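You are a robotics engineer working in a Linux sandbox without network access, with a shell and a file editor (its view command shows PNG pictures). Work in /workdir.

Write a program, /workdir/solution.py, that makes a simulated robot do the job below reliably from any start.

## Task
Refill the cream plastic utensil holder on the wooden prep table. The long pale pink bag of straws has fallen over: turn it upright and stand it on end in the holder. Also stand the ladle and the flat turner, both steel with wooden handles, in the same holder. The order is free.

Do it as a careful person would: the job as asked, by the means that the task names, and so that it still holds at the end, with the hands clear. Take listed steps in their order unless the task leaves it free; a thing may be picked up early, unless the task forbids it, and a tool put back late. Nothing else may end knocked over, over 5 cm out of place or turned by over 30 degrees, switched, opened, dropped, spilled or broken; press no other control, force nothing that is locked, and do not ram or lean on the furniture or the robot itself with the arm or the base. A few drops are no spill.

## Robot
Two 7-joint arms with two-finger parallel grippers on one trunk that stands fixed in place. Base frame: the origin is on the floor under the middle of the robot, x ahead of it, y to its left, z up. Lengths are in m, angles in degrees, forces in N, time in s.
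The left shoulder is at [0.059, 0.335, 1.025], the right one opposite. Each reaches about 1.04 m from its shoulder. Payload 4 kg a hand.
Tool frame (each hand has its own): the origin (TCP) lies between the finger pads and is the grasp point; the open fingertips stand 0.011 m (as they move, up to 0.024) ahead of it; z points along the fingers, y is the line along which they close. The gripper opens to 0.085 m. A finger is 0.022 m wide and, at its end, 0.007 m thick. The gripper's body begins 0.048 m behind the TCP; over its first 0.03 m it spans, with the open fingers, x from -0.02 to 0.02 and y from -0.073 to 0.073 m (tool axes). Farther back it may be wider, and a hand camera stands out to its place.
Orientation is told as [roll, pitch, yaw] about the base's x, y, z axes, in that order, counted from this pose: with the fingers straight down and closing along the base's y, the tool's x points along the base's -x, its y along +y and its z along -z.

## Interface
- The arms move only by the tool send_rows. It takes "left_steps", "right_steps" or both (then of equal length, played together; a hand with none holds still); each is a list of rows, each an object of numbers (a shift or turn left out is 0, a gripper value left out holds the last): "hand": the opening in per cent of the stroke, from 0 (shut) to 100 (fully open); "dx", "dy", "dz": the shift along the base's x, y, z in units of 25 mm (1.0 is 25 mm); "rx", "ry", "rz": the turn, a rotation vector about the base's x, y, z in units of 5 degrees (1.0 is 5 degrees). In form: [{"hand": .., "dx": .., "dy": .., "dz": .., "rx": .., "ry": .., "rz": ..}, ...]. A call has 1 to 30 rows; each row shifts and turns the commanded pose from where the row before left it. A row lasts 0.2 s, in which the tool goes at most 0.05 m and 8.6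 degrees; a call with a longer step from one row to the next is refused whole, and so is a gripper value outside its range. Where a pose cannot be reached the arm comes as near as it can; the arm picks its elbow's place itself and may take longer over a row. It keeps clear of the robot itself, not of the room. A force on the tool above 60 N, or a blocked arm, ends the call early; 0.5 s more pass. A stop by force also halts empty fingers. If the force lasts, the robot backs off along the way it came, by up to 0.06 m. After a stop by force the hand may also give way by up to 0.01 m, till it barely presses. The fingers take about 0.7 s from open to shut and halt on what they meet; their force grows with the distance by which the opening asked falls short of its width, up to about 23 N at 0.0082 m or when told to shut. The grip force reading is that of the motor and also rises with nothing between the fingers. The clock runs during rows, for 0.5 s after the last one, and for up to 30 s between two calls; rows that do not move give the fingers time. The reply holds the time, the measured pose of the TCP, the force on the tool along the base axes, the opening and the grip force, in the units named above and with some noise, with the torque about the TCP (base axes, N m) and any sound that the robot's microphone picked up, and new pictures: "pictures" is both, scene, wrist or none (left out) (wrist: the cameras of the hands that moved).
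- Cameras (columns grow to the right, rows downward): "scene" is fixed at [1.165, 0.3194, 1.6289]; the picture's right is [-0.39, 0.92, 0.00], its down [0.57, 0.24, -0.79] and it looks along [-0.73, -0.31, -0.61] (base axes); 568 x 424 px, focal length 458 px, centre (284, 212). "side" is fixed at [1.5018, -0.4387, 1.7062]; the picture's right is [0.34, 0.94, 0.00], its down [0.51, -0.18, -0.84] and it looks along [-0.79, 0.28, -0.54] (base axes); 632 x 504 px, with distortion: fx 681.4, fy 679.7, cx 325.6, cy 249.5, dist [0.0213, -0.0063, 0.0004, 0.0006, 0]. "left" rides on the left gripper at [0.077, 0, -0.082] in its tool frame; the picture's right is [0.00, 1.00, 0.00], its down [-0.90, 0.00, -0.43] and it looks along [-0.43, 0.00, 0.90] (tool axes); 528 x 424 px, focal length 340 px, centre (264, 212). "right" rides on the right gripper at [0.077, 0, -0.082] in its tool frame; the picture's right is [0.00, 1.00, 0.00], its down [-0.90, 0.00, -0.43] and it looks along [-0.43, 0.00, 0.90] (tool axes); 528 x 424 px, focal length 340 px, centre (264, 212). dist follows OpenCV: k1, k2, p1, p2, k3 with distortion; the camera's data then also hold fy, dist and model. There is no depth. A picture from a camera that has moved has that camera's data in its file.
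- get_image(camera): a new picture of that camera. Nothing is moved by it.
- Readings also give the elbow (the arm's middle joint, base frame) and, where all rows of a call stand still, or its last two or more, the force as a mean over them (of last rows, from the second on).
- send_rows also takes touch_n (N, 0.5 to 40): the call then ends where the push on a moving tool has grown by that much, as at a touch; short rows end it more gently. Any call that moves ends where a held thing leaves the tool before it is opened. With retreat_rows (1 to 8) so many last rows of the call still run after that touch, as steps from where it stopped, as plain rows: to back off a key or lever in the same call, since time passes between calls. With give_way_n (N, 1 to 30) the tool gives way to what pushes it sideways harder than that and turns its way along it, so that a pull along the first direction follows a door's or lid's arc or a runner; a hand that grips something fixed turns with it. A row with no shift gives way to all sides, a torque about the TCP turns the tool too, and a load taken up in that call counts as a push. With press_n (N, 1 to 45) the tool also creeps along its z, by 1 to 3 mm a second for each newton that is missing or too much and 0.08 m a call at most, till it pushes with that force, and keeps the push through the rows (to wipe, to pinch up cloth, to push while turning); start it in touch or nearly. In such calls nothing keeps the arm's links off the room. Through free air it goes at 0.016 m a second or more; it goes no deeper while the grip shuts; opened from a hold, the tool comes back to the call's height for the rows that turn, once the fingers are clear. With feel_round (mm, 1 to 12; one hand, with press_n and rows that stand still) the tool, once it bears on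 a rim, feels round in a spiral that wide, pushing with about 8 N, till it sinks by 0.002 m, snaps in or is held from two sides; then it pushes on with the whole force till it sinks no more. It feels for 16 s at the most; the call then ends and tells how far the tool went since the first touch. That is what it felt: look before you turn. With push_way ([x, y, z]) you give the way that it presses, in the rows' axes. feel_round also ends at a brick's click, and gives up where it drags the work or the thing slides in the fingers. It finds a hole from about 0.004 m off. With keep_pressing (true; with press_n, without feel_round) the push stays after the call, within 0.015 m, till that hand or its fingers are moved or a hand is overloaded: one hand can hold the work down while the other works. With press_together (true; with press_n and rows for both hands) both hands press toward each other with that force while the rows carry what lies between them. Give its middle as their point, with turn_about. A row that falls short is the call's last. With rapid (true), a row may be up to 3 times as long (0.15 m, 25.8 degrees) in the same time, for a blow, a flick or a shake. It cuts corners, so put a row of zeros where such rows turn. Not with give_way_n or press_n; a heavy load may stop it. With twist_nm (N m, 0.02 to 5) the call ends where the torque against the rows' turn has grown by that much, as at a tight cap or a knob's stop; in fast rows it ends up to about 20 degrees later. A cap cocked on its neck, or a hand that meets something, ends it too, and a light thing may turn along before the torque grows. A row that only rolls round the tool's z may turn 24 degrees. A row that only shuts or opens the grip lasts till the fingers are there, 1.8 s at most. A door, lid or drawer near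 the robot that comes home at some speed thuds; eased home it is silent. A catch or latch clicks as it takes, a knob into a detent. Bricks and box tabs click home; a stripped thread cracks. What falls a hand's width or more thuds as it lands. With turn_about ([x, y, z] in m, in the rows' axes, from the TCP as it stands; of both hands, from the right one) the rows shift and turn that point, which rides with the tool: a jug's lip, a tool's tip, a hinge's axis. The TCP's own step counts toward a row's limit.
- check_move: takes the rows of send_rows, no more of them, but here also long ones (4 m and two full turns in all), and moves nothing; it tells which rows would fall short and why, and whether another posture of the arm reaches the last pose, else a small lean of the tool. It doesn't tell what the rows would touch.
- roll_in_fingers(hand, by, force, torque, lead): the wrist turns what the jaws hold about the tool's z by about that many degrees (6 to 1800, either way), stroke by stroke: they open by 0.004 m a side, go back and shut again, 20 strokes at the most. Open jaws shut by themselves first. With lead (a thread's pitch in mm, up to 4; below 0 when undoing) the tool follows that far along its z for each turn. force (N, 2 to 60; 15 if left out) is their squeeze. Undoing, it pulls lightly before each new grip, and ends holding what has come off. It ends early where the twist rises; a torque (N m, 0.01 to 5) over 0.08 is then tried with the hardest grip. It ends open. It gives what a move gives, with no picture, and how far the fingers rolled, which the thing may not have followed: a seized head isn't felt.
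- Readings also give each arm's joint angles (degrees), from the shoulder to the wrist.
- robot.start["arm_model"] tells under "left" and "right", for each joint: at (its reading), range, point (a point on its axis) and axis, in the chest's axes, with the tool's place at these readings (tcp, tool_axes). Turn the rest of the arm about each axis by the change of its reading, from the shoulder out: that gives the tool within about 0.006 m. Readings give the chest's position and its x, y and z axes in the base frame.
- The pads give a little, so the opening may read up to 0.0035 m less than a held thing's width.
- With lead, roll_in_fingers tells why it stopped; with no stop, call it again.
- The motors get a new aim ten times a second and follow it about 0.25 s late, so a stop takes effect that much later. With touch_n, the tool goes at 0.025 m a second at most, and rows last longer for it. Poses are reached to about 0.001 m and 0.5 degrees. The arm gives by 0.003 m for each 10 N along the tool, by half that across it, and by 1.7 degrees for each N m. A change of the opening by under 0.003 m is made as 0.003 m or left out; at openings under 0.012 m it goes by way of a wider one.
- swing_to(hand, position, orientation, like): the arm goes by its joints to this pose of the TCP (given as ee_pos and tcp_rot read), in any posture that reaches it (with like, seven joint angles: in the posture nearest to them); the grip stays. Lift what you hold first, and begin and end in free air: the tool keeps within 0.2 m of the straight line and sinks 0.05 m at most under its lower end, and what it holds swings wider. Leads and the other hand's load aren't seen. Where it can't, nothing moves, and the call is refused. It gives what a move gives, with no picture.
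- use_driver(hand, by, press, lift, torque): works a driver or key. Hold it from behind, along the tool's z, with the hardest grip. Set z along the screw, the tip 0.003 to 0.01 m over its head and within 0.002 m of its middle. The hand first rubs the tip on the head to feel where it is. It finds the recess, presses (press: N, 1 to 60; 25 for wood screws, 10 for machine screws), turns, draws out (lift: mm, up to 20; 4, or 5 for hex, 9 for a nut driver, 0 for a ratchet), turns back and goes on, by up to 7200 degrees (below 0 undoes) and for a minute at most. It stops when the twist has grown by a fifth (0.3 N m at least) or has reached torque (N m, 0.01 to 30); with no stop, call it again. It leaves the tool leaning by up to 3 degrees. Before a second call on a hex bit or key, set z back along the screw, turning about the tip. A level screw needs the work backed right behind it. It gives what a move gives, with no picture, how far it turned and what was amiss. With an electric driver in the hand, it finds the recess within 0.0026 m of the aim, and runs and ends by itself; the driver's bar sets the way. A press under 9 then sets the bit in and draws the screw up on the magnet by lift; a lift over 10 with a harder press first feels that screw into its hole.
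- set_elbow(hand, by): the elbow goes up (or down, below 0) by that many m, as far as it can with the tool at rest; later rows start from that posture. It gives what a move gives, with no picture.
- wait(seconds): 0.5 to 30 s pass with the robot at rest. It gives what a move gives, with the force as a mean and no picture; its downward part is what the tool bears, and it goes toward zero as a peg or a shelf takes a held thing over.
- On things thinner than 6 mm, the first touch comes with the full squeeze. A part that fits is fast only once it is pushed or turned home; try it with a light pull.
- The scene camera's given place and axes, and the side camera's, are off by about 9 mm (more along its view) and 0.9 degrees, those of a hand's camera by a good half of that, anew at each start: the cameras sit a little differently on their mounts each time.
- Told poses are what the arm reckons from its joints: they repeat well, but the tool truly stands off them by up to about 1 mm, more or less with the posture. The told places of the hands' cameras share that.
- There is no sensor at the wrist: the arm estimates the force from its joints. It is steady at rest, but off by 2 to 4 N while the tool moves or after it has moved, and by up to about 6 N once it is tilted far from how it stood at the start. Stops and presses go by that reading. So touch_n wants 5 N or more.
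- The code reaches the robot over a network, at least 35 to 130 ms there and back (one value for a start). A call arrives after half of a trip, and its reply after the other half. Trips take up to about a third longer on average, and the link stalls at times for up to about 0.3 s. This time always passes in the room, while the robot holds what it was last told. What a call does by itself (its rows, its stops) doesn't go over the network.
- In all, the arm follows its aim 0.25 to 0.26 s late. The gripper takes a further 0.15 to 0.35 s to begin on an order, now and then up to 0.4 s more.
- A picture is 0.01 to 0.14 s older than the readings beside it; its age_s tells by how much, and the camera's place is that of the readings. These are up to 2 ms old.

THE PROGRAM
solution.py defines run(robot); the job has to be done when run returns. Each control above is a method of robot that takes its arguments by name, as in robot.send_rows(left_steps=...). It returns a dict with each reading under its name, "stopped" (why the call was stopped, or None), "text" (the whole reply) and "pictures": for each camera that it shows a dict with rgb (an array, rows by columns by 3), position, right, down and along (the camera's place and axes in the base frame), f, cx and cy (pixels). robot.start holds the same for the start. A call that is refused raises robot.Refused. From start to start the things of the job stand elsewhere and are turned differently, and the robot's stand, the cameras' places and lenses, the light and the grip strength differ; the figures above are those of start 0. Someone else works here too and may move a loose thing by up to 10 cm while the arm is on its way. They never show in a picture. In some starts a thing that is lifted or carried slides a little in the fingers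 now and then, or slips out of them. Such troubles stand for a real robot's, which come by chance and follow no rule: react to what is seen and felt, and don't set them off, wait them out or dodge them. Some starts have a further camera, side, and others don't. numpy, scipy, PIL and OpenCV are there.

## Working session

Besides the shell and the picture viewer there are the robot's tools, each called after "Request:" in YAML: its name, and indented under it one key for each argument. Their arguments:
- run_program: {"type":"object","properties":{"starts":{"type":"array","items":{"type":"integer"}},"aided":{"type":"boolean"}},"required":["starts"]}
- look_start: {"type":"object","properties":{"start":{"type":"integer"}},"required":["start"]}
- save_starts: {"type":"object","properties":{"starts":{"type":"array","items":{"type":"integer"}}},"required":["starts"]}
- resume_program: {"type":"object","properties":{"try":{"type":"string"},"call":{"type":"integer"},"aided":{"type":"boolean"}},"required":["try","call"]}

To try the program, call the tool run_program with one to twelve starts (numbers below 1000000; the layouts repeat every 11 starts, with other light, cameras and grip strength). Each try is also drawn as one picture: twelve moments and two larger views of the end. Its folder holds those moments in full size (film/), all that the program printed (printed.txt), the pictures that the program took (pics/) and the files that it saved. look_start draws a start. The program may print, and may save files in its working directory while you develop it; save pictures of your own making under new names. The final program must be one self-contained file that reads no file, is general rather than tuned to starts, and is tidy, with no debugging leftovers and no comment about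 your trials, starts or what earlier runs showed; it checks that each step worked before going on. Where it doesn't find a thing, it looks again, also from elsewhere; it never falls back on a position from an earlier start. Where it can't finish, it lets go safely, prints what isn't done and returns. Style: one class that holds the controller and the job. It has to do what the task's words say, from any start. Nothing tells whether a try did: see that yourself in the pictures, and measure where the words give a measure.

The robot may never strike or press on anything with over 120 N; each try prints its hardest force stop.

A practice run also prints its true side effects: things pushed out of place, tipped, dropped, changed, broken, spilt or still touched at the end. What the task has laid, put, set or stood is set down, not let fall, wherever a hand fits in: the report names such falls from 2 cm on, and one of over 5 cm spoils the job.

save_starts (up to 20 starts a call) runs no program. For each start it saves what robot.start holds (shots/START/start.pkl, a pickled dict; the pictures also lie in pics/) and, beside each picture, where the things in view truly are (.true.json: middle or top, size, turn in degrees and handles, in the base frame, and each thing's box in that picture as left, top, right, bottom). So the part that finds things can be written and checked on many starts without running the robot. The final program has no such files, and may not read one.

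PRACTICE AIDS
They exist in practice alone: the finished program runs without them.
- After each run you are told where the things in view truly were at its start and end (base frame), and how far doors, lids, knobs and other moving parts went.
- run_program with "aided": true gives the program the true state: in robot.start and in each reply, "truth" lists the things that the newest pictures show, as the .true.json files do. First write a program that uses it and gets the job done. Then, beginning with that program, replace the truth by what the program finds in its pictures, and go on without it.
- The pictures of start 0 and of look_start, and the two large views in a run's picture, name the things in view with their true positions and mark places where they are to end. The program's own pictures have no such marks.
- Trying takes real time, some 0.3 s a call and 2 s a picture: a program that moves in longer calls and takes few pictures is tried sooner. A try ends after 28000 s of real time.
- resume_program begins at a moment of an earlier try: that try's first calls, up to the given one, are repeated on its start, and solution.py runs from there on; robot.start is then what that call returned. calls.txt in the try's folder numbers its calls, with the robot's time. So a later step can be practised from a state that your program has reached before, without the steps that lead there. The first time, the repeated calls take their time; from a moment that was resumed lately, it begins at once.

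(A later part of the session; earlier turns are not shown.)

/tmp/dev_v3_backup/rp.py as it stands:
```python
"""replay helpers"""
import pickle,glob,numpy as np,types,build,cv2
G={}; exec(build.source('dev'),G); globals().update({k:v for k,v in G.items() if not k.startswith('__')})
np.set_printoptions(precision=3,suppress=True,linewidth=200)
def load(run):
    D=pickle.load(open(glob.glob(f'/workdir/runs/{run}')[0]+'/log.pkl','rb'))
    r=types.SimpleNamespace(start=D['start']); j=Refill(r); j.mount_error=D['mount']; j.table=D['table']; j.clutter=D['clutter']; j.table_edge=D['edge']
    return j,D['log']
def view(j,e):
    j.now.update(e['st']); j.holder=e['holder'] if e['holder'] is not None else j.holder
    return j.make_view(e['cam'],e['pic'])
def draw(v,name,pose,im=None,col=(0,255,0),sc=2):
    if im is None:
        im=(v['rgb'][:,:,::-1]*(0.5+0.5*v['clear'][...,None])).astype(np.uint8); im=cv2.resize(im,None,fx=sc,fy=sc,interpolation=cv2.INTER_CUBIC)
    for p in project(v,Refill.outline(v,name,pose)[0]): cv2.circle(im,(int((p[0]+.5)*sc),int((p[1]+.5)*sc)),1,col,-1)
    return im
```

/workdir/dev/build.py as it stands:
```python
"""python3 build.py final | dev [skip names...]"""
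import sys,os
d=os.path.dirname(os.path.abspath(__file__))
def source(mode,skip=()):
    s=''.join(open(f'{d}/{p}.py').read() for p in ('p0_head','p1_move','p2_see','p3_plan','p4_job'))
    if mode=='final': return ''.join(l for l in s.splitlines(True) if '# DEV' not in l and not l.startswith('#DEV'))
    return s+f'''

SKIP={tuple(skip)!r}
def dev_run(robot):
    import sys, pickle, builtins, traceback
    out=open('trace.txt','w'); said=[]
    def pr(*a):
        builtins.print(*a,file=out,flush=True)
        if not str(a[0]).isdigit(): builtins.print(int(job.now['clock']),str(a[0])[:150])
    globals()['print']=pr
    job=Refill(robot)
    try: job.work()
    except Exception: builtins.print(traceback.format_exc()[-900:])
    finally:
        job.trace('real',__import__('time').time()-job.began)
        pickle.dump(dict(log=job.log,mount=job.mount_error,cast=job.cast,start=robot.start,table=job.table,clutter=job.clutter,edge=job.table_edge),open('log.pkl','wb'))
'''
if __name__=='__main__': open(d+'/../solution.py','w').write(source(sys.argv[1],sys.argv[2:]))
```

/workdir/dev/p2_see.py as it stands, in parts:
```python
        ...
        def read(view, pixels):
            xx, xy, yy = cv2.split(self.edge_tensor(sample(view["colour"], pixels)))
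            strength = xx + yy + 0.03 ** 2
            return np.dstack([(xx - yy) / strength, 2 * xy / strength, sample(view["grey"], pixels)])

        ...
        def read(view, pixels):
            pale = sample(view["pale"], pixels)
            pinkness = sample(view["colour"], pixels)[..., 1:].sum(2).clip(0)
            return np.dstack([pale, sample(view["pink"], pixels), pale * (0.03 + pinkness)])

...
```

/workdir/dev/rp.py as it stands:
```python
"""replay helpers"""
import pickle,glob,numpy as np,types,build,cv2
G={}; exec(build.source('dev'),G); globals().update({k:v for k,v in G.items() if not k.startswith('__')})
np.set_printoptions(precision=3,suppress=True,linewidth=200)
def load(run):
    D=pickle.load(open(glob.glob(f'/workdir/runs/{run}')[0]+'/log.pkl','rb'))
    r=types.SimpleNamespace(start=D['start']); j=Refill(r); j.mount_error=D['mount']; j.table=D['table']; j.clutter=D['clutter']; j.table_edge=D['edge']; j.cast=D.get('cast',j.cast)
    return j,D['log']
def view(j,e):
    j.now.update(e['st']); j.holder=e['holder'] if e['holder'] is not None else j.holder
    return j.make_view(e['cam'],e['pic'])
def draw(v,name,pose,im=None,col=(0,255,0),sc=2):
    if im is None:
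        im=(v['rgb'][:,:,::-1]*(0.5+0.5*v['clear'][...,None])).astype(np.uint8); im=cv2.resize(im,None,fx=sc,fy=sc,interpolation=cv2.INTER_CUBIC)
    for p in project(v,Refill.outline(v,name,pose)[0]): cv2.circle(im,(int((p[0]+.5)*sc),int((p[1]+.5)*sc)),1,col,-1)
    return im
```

```bash
cd /workdir; ls; ls dev
```

```text
dev
pics
runs
shots
solution.py
start0
bag2.py
bag3.py
bagstat.py
base.py
build.py
c1.py
c2.py
c3.py
c4.py
c5.py
c6.py
cal.py
clutter.pkl
col.py
e.py
ed.py
exp_bag.py
fake.py
g.py
gstat.py
hist.py
inhand.pkl
kin.py
m.png
m1.png
m_a.png
m_b.png
m_c.png
meas.py
mont.py
montage.py
o0.png
o2.png
o4.png
o5.png
o6.png
o9.png
p0_cart.bak
p0_head.py
p1_cart.bak
p1_move.py
p2_see.py
p3_plan.py
p4_job.py
reach.py
rp.py
show.py
sol_v3_dev.py
t1.py
t10.py
t11.py
t12.py
t13.py
t14.py
t15.py
t16.py
t17.py
t18.py
t19.py
t2.py
t20.py
t21.py
t22.py
t23.py
t24.py
t25.py
t26.py
t27.py
t28.py
t29.py
t3.py
t30.py
t31.py
t32.py
t33.py
t34.py
t35.py
t36.py
t4.py
t5.py
t6.py
t7.py
t8.py
t9.py
tmask.py
tp.out
tp.sh
tplan.py
tr.sh
trand.py
tsee.py
v1
v2
v3
v4pre
v5
v6
v7
v7b
views.py
views_005_6.pkl
```

```bash
cd /workdir/dev; mkdir -p v8; cp p0_head.py p1_move.py p2_see.py p3_plan.py p4_job.py v8/; python3 build.py dev; wc -l ../solution.py; python3 -c "import ast;ast.parse(open('../solution.py').read())"
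```

```text
1602 ../solution.py
```

Request:
run_program:
  starts: [68,69,70,71,72,73,74,75,76,77,78,58]

```text
start 68: the program ran to its end; ended at 287 s after 215 calls; force stops 0; side effects: none; picture: runs/039_start68/film.png
truly, at the start (base frame, m): ladle middle [0.58, 0.342, 0.793], turned 90.0 degrees; turner middle [0.478, 0.271, 0.784], turned -92.0 degrees; straw bag middle [0.528, -0.314, 0.795], turned 180.0 degrees; utensil holder middle [0.611, -0.175, 0.885], turned 90.0 degrees
truly, at the end (base frame, m): ladle middle [0.638, -0.226, 0.923], turned 123.0 degrees; turner middle [0.575, -0.21, 0.934], turned 0.0 degrees; straw bag middle [0.61, -0.135, 0.865]; sour plum jar middle [0.48, -0.48, 0.88], turned 90.0 degrees; utensil holder middle [0.612, -0.175, 0.885], turned 90.0 degrees; morning pill box friday lid middle [0.691, 0.37, 0.804], turned to -0.0 degrees (shut 0.0, open 110.0); morning pill box thursday lid middle [0.691, 0.4, 0.804], turned to -0.0 degrees (shut 0.0, open 110.0); morning pill box saturday lid middle [0.691, 0.34, 0.804], turned to -0.0 degrees (shut 0.0, open 110.0); morning pill box wednesday lid middle [0.691, 0.43, 0.804], turned to -0.0 degrees (shut 0.0, open 110.0)
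truly, parts that move: morning pill box friday lid turns from 0 (shut) to 110 (open) degrees: -0 at the start, -0 to -0 on the way, -0 at the end; morning pill box thursday lid turns from 0 (shut) to 110 (open) degrees: -0 at the start, -0 to -0 on the way, -0 at the end; morning pill box saturday lid turns from 0 (shut) to 110 (open) degrees: -0 at the start, -0 to -0 on the way, -0 at the end; morning pill box wednesday lid turns from 0 (shut) to 110 (open) degrees: -0 at the start, -0 to -0 on the way, -0 at the end; morning pill box sunday lid turns from 0 (shut) to 110 (open) degrees: -0 at the start, -0 to -0 on the way, -0 at the end; dial turns from 0 (shut) to 355 (open) degrees: 0 at the start, 0 to 0 on the way, 0 at the end; morning pill box tuesday lid turns from 0 (shut) to 110 (open) degrees: -0 at the start, -0 to -0 on the way, -0 at the end; morning pill box monday lid turns from 0 (shut) to 110 (open) degrees: -0 at the start, -0 to -0 on the way, -0 at the end
286 All three stand in the holder.

start 69: the program ran to its end; ended at 252 s after 194 calls; force stops 0; side effects: none; picture: runs/039_start69/film.png
truly, at the start (base frame, m): ladle middle [0.509, 0.342, 0.793], turned 89.0 degrees; turner middle [0.407, 0.384, 0.784], turned 86.0 degrees; straw bag middle [0.476, -0.31, 0.795], turned 169.0 degrees; utensil holder middle [0.506, 0.071, 0.885], turned 21.0 degrees
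truly, at the end (base frame, m): ladle middle [0.468, 0.032, 0.921], turned 65.0 degrees; utensil box top [0.506, 0.071, 0.784], turned 21.0 degrees; turner middle [0.456, 0.09, 0.934], turned -58.0 degrees; straw bag middle [0.547, 0.077, 0.856]; sour plum jar middle [0.43, -0.48, 0.88], turned 90.0 degrees; morning pill box friday lid middle [0.641, 0.37, 0.804], turned to -0.0 degrees (shut 0.0, open 110.0); morning pill box thursday lid middle [0.641, 0.4, 0.804], turned to -0.0 degrees (shut 0.0, open 110.0); morning pill box saturday lid middle [0.641, 0.34, 0.804], turned to -0.0 degrees (shut 0.0, open 110.0); morning pill box wednesday lid middle [0.641, 0.43, 0.804], turned to -0.0 degrees (shut 0.0, open 110.0); morning pill box sunday lid middle [0.641, 0.31, 0.804], turned to -0.0 degrees (shut 0.0, open 110.0); morning pill box tuesday lid middle [0.641, 0.46, 0.804], turned to -0.0 degrees (shut 0.0, open 110.0); morning pill box monday lid middle [0.641, 0.49, 0.804], turned to -0.0 degrees (shut 0.0, open 110.0); garlic clove middle [0.651, -0.42, 0.795], turned 90.0 degrees; morning pill box middle [0.645, 0.4, 0.791], turned -90.0 degrees; utensil holder middle [0.506, 0.071, 0.885], turned 21.0 degrees; garlic clove middle [0.669, -0.42, 0.795], turned 90.0 degrees
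truly, parts that move: morning pill box friday lid turns from 0 (shut) to 110 (open) degrees: -0 at the start, -0 to -0 on the way, -0 at the end; morning pill box thursday lid turns from 0 (shut) to 110 (open) degrees: -0 at the start, -0 to -0 on the way, -0 at the end; morning pill box saturday lid turns from 0 (shut) to 110 (open) degrees: -0 at the start, -0 to -0 on the way, -0 at the end; morning pill box wednesday lid turns from 0 (shut) to 110 (open) degrees: -0 at the start, -0 to -0 on the way, -0 at the end; morning pill box sunday lid turns from 0 (shut) to 110 (open) degrees: -0 at the start, -0 to -0 on the way, -0 at the end; morning pill box tuesday lid turns from 0 (shut) to 110 (open) degrees: -0 at the start, -0 to -0 on the way, -0 at the end; morning pill box monday lid turns from 0 (shut) to 110 (open) degrees: -0 at the start, -0 to -0 on the way, -0 at the end
251 All three stand in the holder.

start 70: the program ran to its end; ended at 286 s after 223 calls; force stops 0; side effects: none; picture: runs/039_start70/film.png
truly, at the start (base frame, m): ladle middle [0.54, 0.215, 0.793], turned 93.0 degrees; turner middle [0.42, 0.111, 0.784], turned 92.0 degrees; straw bag middle [0.477, -0.36, 0.795], turned 169.0 degrees; utensil holder middle [0.516, -0.178, 0.885], turned -34.0 degrees; sour plum jar middle [0.43, -0.53, 0.88], turned 90.0 degrees; stone pestle middle [0.69, -0.215, 0.865], turned 90.0 degrees
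truly, at the end (base frame, m): ladle middle [0.465, -0.171, 0.923], turned 3.0 degrees; turner middle [0.502, -0.128, 0.934], turned -94.0 degrees; straw bag middle [0.556, -0.191, 0.87]; sour plum jar middle [0.43, -0.53, 0.88], turned 90.0 degrees; utensil holder middle [0.516, -0.178, 0.885], turned -34.0 degrees; morning pill box wednesday lid middle [0.641, 0.38, 0.804], turned to -0.0 degrees (shut 0.0, open 110.0); morning pill box thursday lid middle [0.641, 0.35, 0.804], turned to -0.0 degrees (shut 0.0, open 110.0); morning pill box tuesday lid middle [0.641, 0.41, 0.804], turned to -0.0 degrees (shut 0.0, open 110.0); morning pill box friday lid middle [0.641, 0.32, 0.804], turned to -0.0 degrees (shut 0.0, open 110.0); morning pill box monday lid middle [0.641, 0.44, 0.804], turned to -0.0 degrees (shut 0.0, open 110.0); morning pill box saturday lid middle [0.641, 0.29, 0.804], turned to -0.0 degrees (shut 0.0, open 110.0); morning pill box sunday lid middle [0.641, 0.26, 0.804], turned to -0.0 degrees (shut 0.0, open 110.0); morning pill box middle [0.645, 0.35, 0.791], turned -90.0 degrees; stone pestle middle [0.69, -0.215, 0.865], turned 90.0 degrees; garlic clove middle [0.651, -0.47, 0.795], turned 90.0 degrees
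truly, parts that move: morning pill box wednesday lid turns from 0 (shut) to 110 (open) degrees: -0 at the start, -0 to -0 on the way, -0 at the end; morning pill box thursday lid turns from 0 (shut) to 110 (open) degrees: -0 at the start, -0 to -0 on the way, -0 at the end; morning pill box tuesday lid turns from 0 (shut) to 110 (open) degrees: -0 at the start, -0 to -0 on the way, -0 at the end; morning pill box friday lid turns from 0 (shut) to 110 (open) degrees: -0 at the start, -0 to -0 on the way, -0 at the end; morning pill box monday lid turns from 0 (shut) to 110 (open) degrees: -0 at the start, -0 to -0 on the way, -0 at the end; morning pill box saturday lid turns from 0 (shut) to 110 (open) degrees: -0 at the start, -0 to -0 on the way, -0 at the end; morning pill box sunday lid turns from 0 (shut) to 110 (open) degrees: -0 at the start, -0 to -0 on the way, -0 at the end
286 All three stand in the holder.

start 71: the program ran to its end; ended at 228 s after 192 calls; force stops 0; side effects: none; picture: runs/039_start71/film.png
truly, at the start (base frame, m): ladle middle [0.588, 0.501, 0.793], turned -91.0 degrees; turner middle [0.47, 0.34, 0.784], turned 90.0 degrees; straw bag middle [0.526, -0.31, 0.795], turned 169.0 degrees; utensil holder middle [0.545, -0.025, 0.885], turned -139.0 degrees
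truly, at the end (base frame, m): ladle middle [0.522, -0.075, 0.922], turned 77.0 degrees; turner middle [0.493, -0.027, 0.933], turned -19.0 degrees; straw bag middle [0.572, 0.007, 0.868]; sour plum jar middle [0.48, -0.48, 0.88], turned 90.0 degrees; morning pill box friday lid middle [0.691, 0.37, 0.804], turned to -0.0 degrees (shut 0.0, open 110.0); morning pill box thursday lid middle [0.691, 0.4, 0.804], turned to -0.0 degrees (shut 0.0, open 110.0); morning pill box saturday lid middle [0.691, 0.34, 0.804], turned to -0.0 degrees (shut 0.0, open 110.0)
truly, parts that move: morning pill box friday lid turns from 0 (shut) to 110 (open) degrees: -0 at the start, -0 to -0 on the way, -0 at the end; morning pill box thursday lid turns from 0 (shut) to 110 (open) degrees: -0 at the start, -0 to -0 on the way, -0 at the end; morning pill box saturday lid turns from 0 (shut) to 110 (open) degrees: -0 at the start, -0 to -0 on the way, -0 at the end; morning pill box wednesday lid turns from 0 (shut) to 110 (open) degrees: -0 at the start, -0 to -0 on the way, -0 at the end; morning pill box sunday lid turns from 0 (shut) to 110 (open) degrees: -0 at the start, -0 to -0 on the way, -0 at the end; morning pill box tuesday lid turns from 0 (shut) to 110 (open) degrees: -0 at the start, -0 to -0 on the way, -0 at the end; morning pill box monday lid turns from 0 (shut) to 110 (open) degrees: -0 at the start, -0 to -0 on the way, -0 at the end; meat mincer crank turns from 0 (shut) to 360 (open) degrees: 0 at the start, 0 to 0 on the way, 0 at the end
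228 All three stand in the holder.

start 72: the program ran to its end; ended at 332 s after 247 calls; force stops 0; side effects: none; picture: runs/039_start72/film.png
truly, at the start (base frame, m): ladle middle [0.63, 0.342, 0.793], turned 90.0 degrees; turner middle [0.495, 0.38, 0.784], turned -93.0 degrees; straw bag middle [0.576, -0.31, 0.795], turned 169.0 degrees; utensil holder middle [0.531, 0.051, 0.885], turned -67.0 degrees
truly, at the end (base frame, m): ladle middle [0.569, 0.013, 0.921], turned 162.0 degrees; turner middle [0.512, 0.009, 0.933], turned 8.0 degrees; straw bag middle [0.504, 0.085, 0.867]; sour plum jar middle [0.53, -0.48, 0.88], turned 90.0 degrees
truly, parts that move: morning pill box sunday lid turns from 0 (shut) to 110 (open) degrees: -0 at the start, -0 to -0 on the way, -0 at the end; morning pill box saturday lid turns from 0 (shut) to 110 (open) degrees: -0 at the start, -0 to -0 on the way, -0 at the end; morning pill box friday lid turns from 0 (shut) to 110 (open) degrees: -0 at the start, -0 to -0 on the way, -0 at the end; morning pill box thursday lid turns from 0 (shut) to 110 (open) degrees: -0 at the start, -0 to -0 on the way, -0 at the end; morning pill box wednesday lid turns from 0 (shut) to 110 (open) degrees: -0 at the start, -0 to -0 on the way, -0 at the end; morning pill box tuesday lid turns from 0 (shut) to 110 (open) degrees: -0 at the start, -0 to -0 on the way, -0 at the end; morning pill box monday lid turns from 0 (shut) to 110 (open) degrees: -0 at the start, -0 to -0 on the way, -0 at the end
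105 Trouble: the bag is not seen in the hand
207 Trouble: the ladle is not seen in the holder
331 All three stand in the holder.

start 73: the program ran to its end; ended at 256 s after 204 calls; force stops 0; side effects: none; picture: runs/039_start73/film.png
truly, at the start (base frame, m): ladle middle [0.58, 0.292, 0.793], turned 90.0 degrees; turner middle [0.476, 0.368, 0.784], turned 89.0 degrees; straw bag middle [0.526, -0.36, 0.795], turned 169.0 degrees; utensil holder middle [0.499, 0.007, 0.885], turned -7.0 degrees
truly, at the end (base frame, m): ladle middle [0.446, -0.01, 0.922], turned 35.0 degrees; turner middle [0.458, 0.049, 0.936], turned -49.0 degrees; straw bag middle [0.539, 0.001, 0.859]; sour plum jar middle [0.48, -0.53, 0.88], turned 90.0 degrees; morning pill box wednesday lid middle [0.691, 0.38, 0.804], turned to -0.0 degrees (shut 0.0, open 110.0); morning pill box thursday lid middle [0.691, 0.35, 0.804], turned to -0.0 degrees (shut 0.0, open 110.0); morning pill box tuesday lid middle [0.691, 0.41, 0.804], turned to -0.0 degrees (shut 0.0, open 110.0)
truly, parts that move: morning pill box wednesday lid turns from 0 (shut) to 110 (open) degrees: -0 at the start, -0 to -0 on the way, -0 at the end; morning pill box tuesday lid turns from 0 (shut) to 110 (open) degrees: -0 at the start, -0 to -0 on the way, -0 at the end; morning pill box thursday lid turns from 0 (shut) to 110 (open) degrees: -0 at the start, -0 to -0 on the way, -0 at the end; morning pill box sunday lid turns from 0 (shut) to 110 (open) degrees: -0 at the start, -0 to -0 on the way, -0 at the end; morning pill box saturday lid turns from 0 (shut) to 110 (open) degrees: -0 at the start, -0 to -0 on the way, -0 at the end; morning pill box friday lid turns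 from 0 (shut) to 110 (open) degrees: -0 at the start, -0 to -0 on the way, -0 at the end; morning pill box monday lid turns from 0 (shut) to 110 (open) degrees: -0 at the start, -0 to -0 on the way, -0 at the end
256 All three stand in the holder.

start 74: the program ran to its end; ended at 241 s after 195 calls; force stops 0; side effects: none; picture: runs/039_start74/film.png
truly, at the start (base frame, m): ladle middle [0.576, 0.329, 0.793], turned 99.0 degrees; turner middle [0.47, 0.34, 0.784], turned 90.0 degrees; straw bag middle [0.526, -0.31, 0.795], turned 169.0 degrees; utensil holder middle [0.506, -0.041, 0.885], turned -43.0 degrees
truly, at the end (base frame, m): ladle middle [0.465, -0.033, 0.922], turned 9.0 degrees; turner middle [0.551, -0.036, 0.933], turned -147.0 degrees; straw bag middle [0.521, -0.084, 0.871]; sour plum jar middle [0.48, -0.48, 0.88], turned 90.0 degrees; morning pill box friday lid middle [0.691, 0.37, 0.804], turned to -0.0 degrees (shut 0.0, open 110.0); morning pill box thursday lid middle [0.691, 0.4, 0.804], turned to -0.0 degrees (shut 0.0, open 110.0); morning pill box saturday lid middle [0.691, 0.34, 0.804], turned to -0.0 degrees (shut 0.0, open 110.0)
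truly, parts that move: morning pill box friday lid turns from 0 (shut) to 110 (open) degrees: -0 at the start, -0 to -0 on the way, -0 at the end; morning pill box thursday lid turns from 0 (shut) to 110 (open) degrees: -0 at the start, -0 to -0 on the way, -0 at the end; morning pill box saturday lid turns from 0 (shut) to 110 (open) degrees: -0 at the start, -0 to -0 on the way, -0 at the end; morning pill box sunday lid turns from 0 (shut) to 110 (open) degrees: -0 at the start, -0 to -0 on the way, -0 at the end; morning pill box wednesday lid turns from 0 (shut) to 110 (open) degrees: -0 at the start, -0 to -0 on the way, -0 at the end; morning pill box tuesday lid turns from 0 (shut) to 110 (open) degrees: -0 at the start, -0 to -0 on the way, -0 at the end
241 All three stand in the holder.

start 75: the program ran to its end; ended at 227 s after 183 calls; force stops 0; side effects: none; picture: runs/039_start75/film.png
truly, at the start (base frame, m): ladle middle [0.63, 0.342, 0.793], turned 90.0 degrees; turner middle [0.488, 0.294, 0.784], turned -85.0 degrees; straw bag middle [0.576, -0.31, 0.795], turned 169.0 degrees; utensil holder middle [0.573, -0.03, 0.885], turned -13.0 degrees
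truly, at the end (base frame, m): ladle middle [0.532, -0.044, 0.922], turned 51.0 degrees; turner middle [0.539, 0.015, 0.936], turned -62.0 degrees; straw bag middle [0.61, -0.022, 0.866]; sour plum jar middle [0.53, -0.48, 0.88], turned 90.0 degrees
truly, parts that move: morning pill box sunday lid turns from 0 (shut) to 110 (open) degrees: -0 at the start, -0 to -0 on the way, -0 at the end; morning pill box saturday lid turns from 0 (shut) to 110 (open) degrees: -0 at the start, -0 to -0 on the way, -0 at the end; morning pill box friday lid turns from 0 (shut) to 110 (open) degrees: -0 at the start, -0 to -0 on the way, -0 at the end; morning pill box thursday lid turns from 0 (shut) to 110 (open) degrees: -0 at the start, -0 to -0 on the way, -0 at the end; morning pill box wednesday lid turns from 0 (shut) to 110 (open) degrees: -0 at the start, -0 to -0 on the way, -0 at the end; morning pill box tuesday lid turns from 0 (shut) to 110 (open) degrees: -0 at the start, -0 to -0 on the way, -0 at the end; morning pill box monday lid turns from 0 (shut) to 110 (open) degrees: -0 at the start, -0 to -0 on the way, -0 at the end
227 All three stand in the holder.

start 76: the program ran to its end; ended at 230 s after 193 calls; force stops 0; side effects: none; picture: runs/039_start76/film.png
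truly, at the start (base frame, m): ladle middle [0.638, 0.298, 0.793], turned -78.0 degrees; turner middle [0.52, 0.34, 0.784], turned 90.0 degrees; straw bag middle [0.576, -0.31, 0.795], turned 169.0 degrees; utensil holder middle [0.564, -0.031, 0.885], turned 107.0 degrees
truly, at the end (base frame, m): ladle middle [0.6, -0.072, 0.921], turned 151.0 degrees; utensil box top [0.564, -0.031, 0.784], turned 107.0 degrees; turner middle [0.54, -0.074, 0.933], turned 17.0 degrees; straw bag middle [0.544, 0.005, 0.864]; sour plum jar middle [0.53, -0.48, 0.88], turned 90.0 degrees
truly, parts that move: morning pill box sunday lid turns from 0 (shut) to 110 (open) degrees: -0 at the start, -0 to -0 on the way, -0 at the end; morning pill box saturday lid turns from 0 (shut) to 110 (open) degrees: -0 at the start, -0 to -0 on the way, -0 at the end; morning pill box friday lid turns from 0 (shut) to 110 (open) degrees: -0 at the start, -0 to -0 on the way, -0 at the end; morning pill box thursday lid turns from 0 (shut) to 110 (open) degrees: -0 at the start, -0 to -0 on the way, -0 at the end; morning pill box wednesday lid turns from 0 (shut) to 110 (open) degrees: -0 at the start, -0 to -0 on the way, -0 at the end; morning pill box tuesday lid turns from 0 (shut) to 110 (open) degrees: -0 at the start, -0 to -0 on the way, -0 at the end; morning pill box monday lid turns from 0 (shut) to 110 (open) degrees: -0 at the start, -0 to -0 on the way, -0 at the end
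230 All three stand in the holder.

start 77: the program ran to its end; ended at 418 s after 336 calls; force stops 0; side effects: none; picture: runs/039_start77/film.png
truly, at the start (base frame, m): ladle middle [0.58, 0.342, 0.793], turned 90.0 degrees; turner middle [0.47, 0.34, 0.784], turned 90.0 degrees; straw bag middle [0.526, -0.31, 0.795], turned 169.0 degrees; utensil holder middle [0.471, 0.02, 0.885], turned 82.0 degrees
truly, at the end (base frame, m): ladle middle [0.49, -0.016, 0.923], turned 146.0 degrees; utensil box top [0.471, 0.02, 0.784], turned 82.0 degrees; turner middle [0.431, 0.001, 0.934], turned -8.0 degrees; straw bag middle [0.467, 0.067, 0.867]; sour plum jar middle [0.48, -0.48, 0.88], turned 90.0 degrees; morning pill box friday lid middle [0.691, 0.37, 0.804], turned to -0.0 degrees (shut 0.0, open 110.0); morning pill box thursday lid middle [0.691, 0.4, 0.804], turned to -0.0 degrees (shut 0.0, open 110.0); morning pill box saturday lid middle [0.691, 0.34, 0.804], turned to -0.0 degrees (shut 0.0, open 110.0); morning pill box wednesday lid middle [0.691, 0.43, 0.804], turned to -0.0 degrees (shut 0.0, open 110.0)
truly, parts that move: morning pill box friday lid turns from 0 (shut) to 110 (open) degrees: -0 at the start, -0 to -0 on the way, -0 at the end; morning pill box thursday lid turns from 0 (shut) to 110 (open) degrees: -0 at the start, -0 to -0 on the way, -0 at the end; morning pill box saturday lid turns from 0 (shut) to 110 (open) degrees: -0 at the start, -0 to -0 on the way, -0 at the end; morning pill box wednesday lid turns from 0 (shut) to 110 (open) degrees: -0 at the start, -0 to -0 on the way, -0 at the end; morning pill box sunday lid turns from 0 (shut) to 110 (open) degrees: -0 at the start, -0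 to -0 on the way, -0 at the end; morning pill box tuesday lid turns from 0 (shut) to 110 (open) degrees: -0 at the start, -0 to -0 on the way, -0 at the end; morning pill box monday lid turns from 0 (shut) to 110 (open) degrees: -0 at the start, -0 to -0 on the way, -0 at the end
197 Trouble: stopped in row 5 (left hand): the held thing left the tool; the commanded pose is now the measured one
305 Trouble: the turner is no longer where it was
418 All three stand in the holder.

start 78: the program ran to its end; ended at 280 s after 224 calls; force stops 0; side effects: none; picture: runs/039_start78/film.png
truly, at the start (base frame, m): ladle middle [0.622, 0.357, 0.793], turned 87.0 degrees; turner middle [0.52, 0.34, 0.784], turned 90.0 degrees; straw bag middle [0.577, -0.31, 0.795], turned 169.0 degrees; utensil holder middle [0.496, 0.081, 0.885], turned 95.0 degrees
truly, at the end (base frame, m): ladle middle [0.522, 0.034, 0.92], turned 137.0 degrees; utensil box top [0.496, 0.081, 0.784], turned 95.0 degrees; turner middle [0.465, 0.041, 0.933], turned 20.0 degrees; straw bag middle [0.506, 0.123, 0.865]; sour plum jar middle [0.53, -0.48, 0.88], turned 90.0 degrees; utensil holder middle [0.496, 0.081, 0.885], turned 95.0 degrees
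truly, parts that move: morning pill box sunday lid turns from 0 (shut) to 110 (open) degrees: -0 at the start, -0 to -0 on the way, -0 at the end; morning pill box saturday lid turns from 0 (shut) to 110 (open) degrees: -0 at the start, -0 to -0 on the way, -0 at the end; morning pill box friday lid turns from 0 (shut) to 110 (open) degrees: -0 at the start, -0 to -0 on the way, -0 at the end; morning pill box thursday lid turns from 0 (shut) to 110 (open) degrees: -0 at the start, -0 to -0 on the way, -0 at the end; morning pill box wednesday lid turns from 0 (shut) to 110 (open) degrees: -0 at the start, -0 to -0 on the way, -0 at the end; morning pill box tuesday lid turns from 0 (shut) to 110 (open) degrees: -0 at the start, -0 to -0 on the way, -0 at the end; morning pill box monday lid turns from 0 (shut) to 110 (open) degrees: -0 at the start, -0 to -0 on the way, -0 at the end
280 All three stand in the holder.

start 58: the program ran to its end; ended at 228 s after 190 calls; force stops 0; side effects: none; picture: runs/039_start58/film.png
truly, at the start (base frame, m): ladle middle [0.509, 0.342, 0.793], turned 89.0 degrees; turner middle [0.407, 0.384, 0.784], turned 86.0 degrees; straw bag middle [0.476, -0.31, 0.795], turned 169.0 degrees; utensil holder middle [0.506, 0.071, 0.885], turned 21.0 degrees
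truly, at the end (base frame, m): ladle middle [0.465, 0.033, 0.921], turned 74.0 degrees; turner middle [0.53, 0.045, 0.934], turned 82.0 degrees; straw bag middle [0.542, 0.091, 0.868]; sour plum jar middle [0.43, -0.48, 0.88], turned 90.0 degrees; morning pill box friday lid middle [0.641, 0.37, 0.804], turned to -0.0 degrees (shut 0.0, open 110.0); morning pill box thursday lid middle [0.641, 0.4, 0.804], turned to -0.0 degrees (shut 0.0, open 110.0); morning pill box saturday lid middle [0.641, 0.34, 0.804], turned to -0.0 degrees (shut 0.0, open 110.0); morning pill box wednesday lid middle [0.641, 0.43, 0.804], turned to -0.0 degrees (shut 0.0, open 110.0); morning pill box sunday lid middle [0.641, 0.31, 0.804], turned to -0.0 degrees (shut 0.0, open 110.0); morning pill box tuesday lid middle [0.641, 0.46, 0.804], turned to -0.0 degrees (shut 0.0, open 110.0); garlic clove middle [0.651, -0.42, 0.795], turned 90.0 degrees; morning pill box monday lid middle [0.641, 0.49, 0.804], turned to -0.0 degrees (shut 0.0, open 110.0); morning pill box middle [0.645, 0.4, 0.791], turned -90.0 degrees; utensil holder middle [0.506, 0.071, 0.885], turned 21.0 degrees; garlic clove middle [0.669, -0.42, 0.795], turned 90.0 degrees; sauce dish middle [0.66, -0.42, 0.791], turned 90.0 degrees
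truly, parts that move: morning pill box friday lid turns from 0 (shut) to 110 (open) degrees: -0 at the start, -0 to -0 on the way, -0 at the end; morning pill box thursday lid turns from 0 (shut) to 110 (open) degrees: -0 at the start, -0 to -0 on the way, -0 at the end; morning pill box saturday lid turns from 0 (shut) to 110 (open) degrees: -0 at the start, -0 to -0 on the way, -0 at the end; morning pill box wednesday lid turns from 0 (shut) to 110 (open) degrees: -0 at the start, -0 to -0 on the way, -0 at the end; morning pill box sunday lid turns from 0 (shut) to 110 (open) degrees: -0 at the start, -0 to -0 on the way, -0 at the end; morning pill box tuesday lid turns from 0 (shut) to 110 (open) degrees: -0 at the start, -0 to -0 on the way, -0 at the end; morning pill box monday lid turns from 0 (shut) to 110 (open) degrees: -0 at the start, -0 to -0 on the way, -0 at the end
228 All three stand in the holder.
```

```bash
cd /workdir; cat dev/t36.py; cd dev; python3 t36.py 039_start69 039_start73 039_start72 039_start77 2>&1 | tail -5
```

```text
"""last look into the holder, cropped, for runs"""
from rp import *
import sys
rows=[]
for d in sorted(sum((glob.glob(f'/workdir/runs/{r}') for r in sys.argv[1:]),[]),key=lambda d:(len(d),d)):
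    j,L=load(d.split('/')[-1]); E=[e for e in L if e['by']=='look_into_holder']
    ims=[]
    for e in (E[1],E[-2],E[-1]):
        im=e['pic']['rgb'][62:362,114:414,::-1].copy(); cv2.putText(im,d[-3:]+' %ds'%e['st']['clock'],(3,16),0,0.55,(0,0,255),2); ims.append(im)
    rows.append(np.hstack(ims))
if len(rows)%2: rows.append(rows[0]*0)
cv2.imwrite('m.png',np.vstack([np.hstack(rows[i:i+2]) for i in range(0,len(rows),2)]))
```

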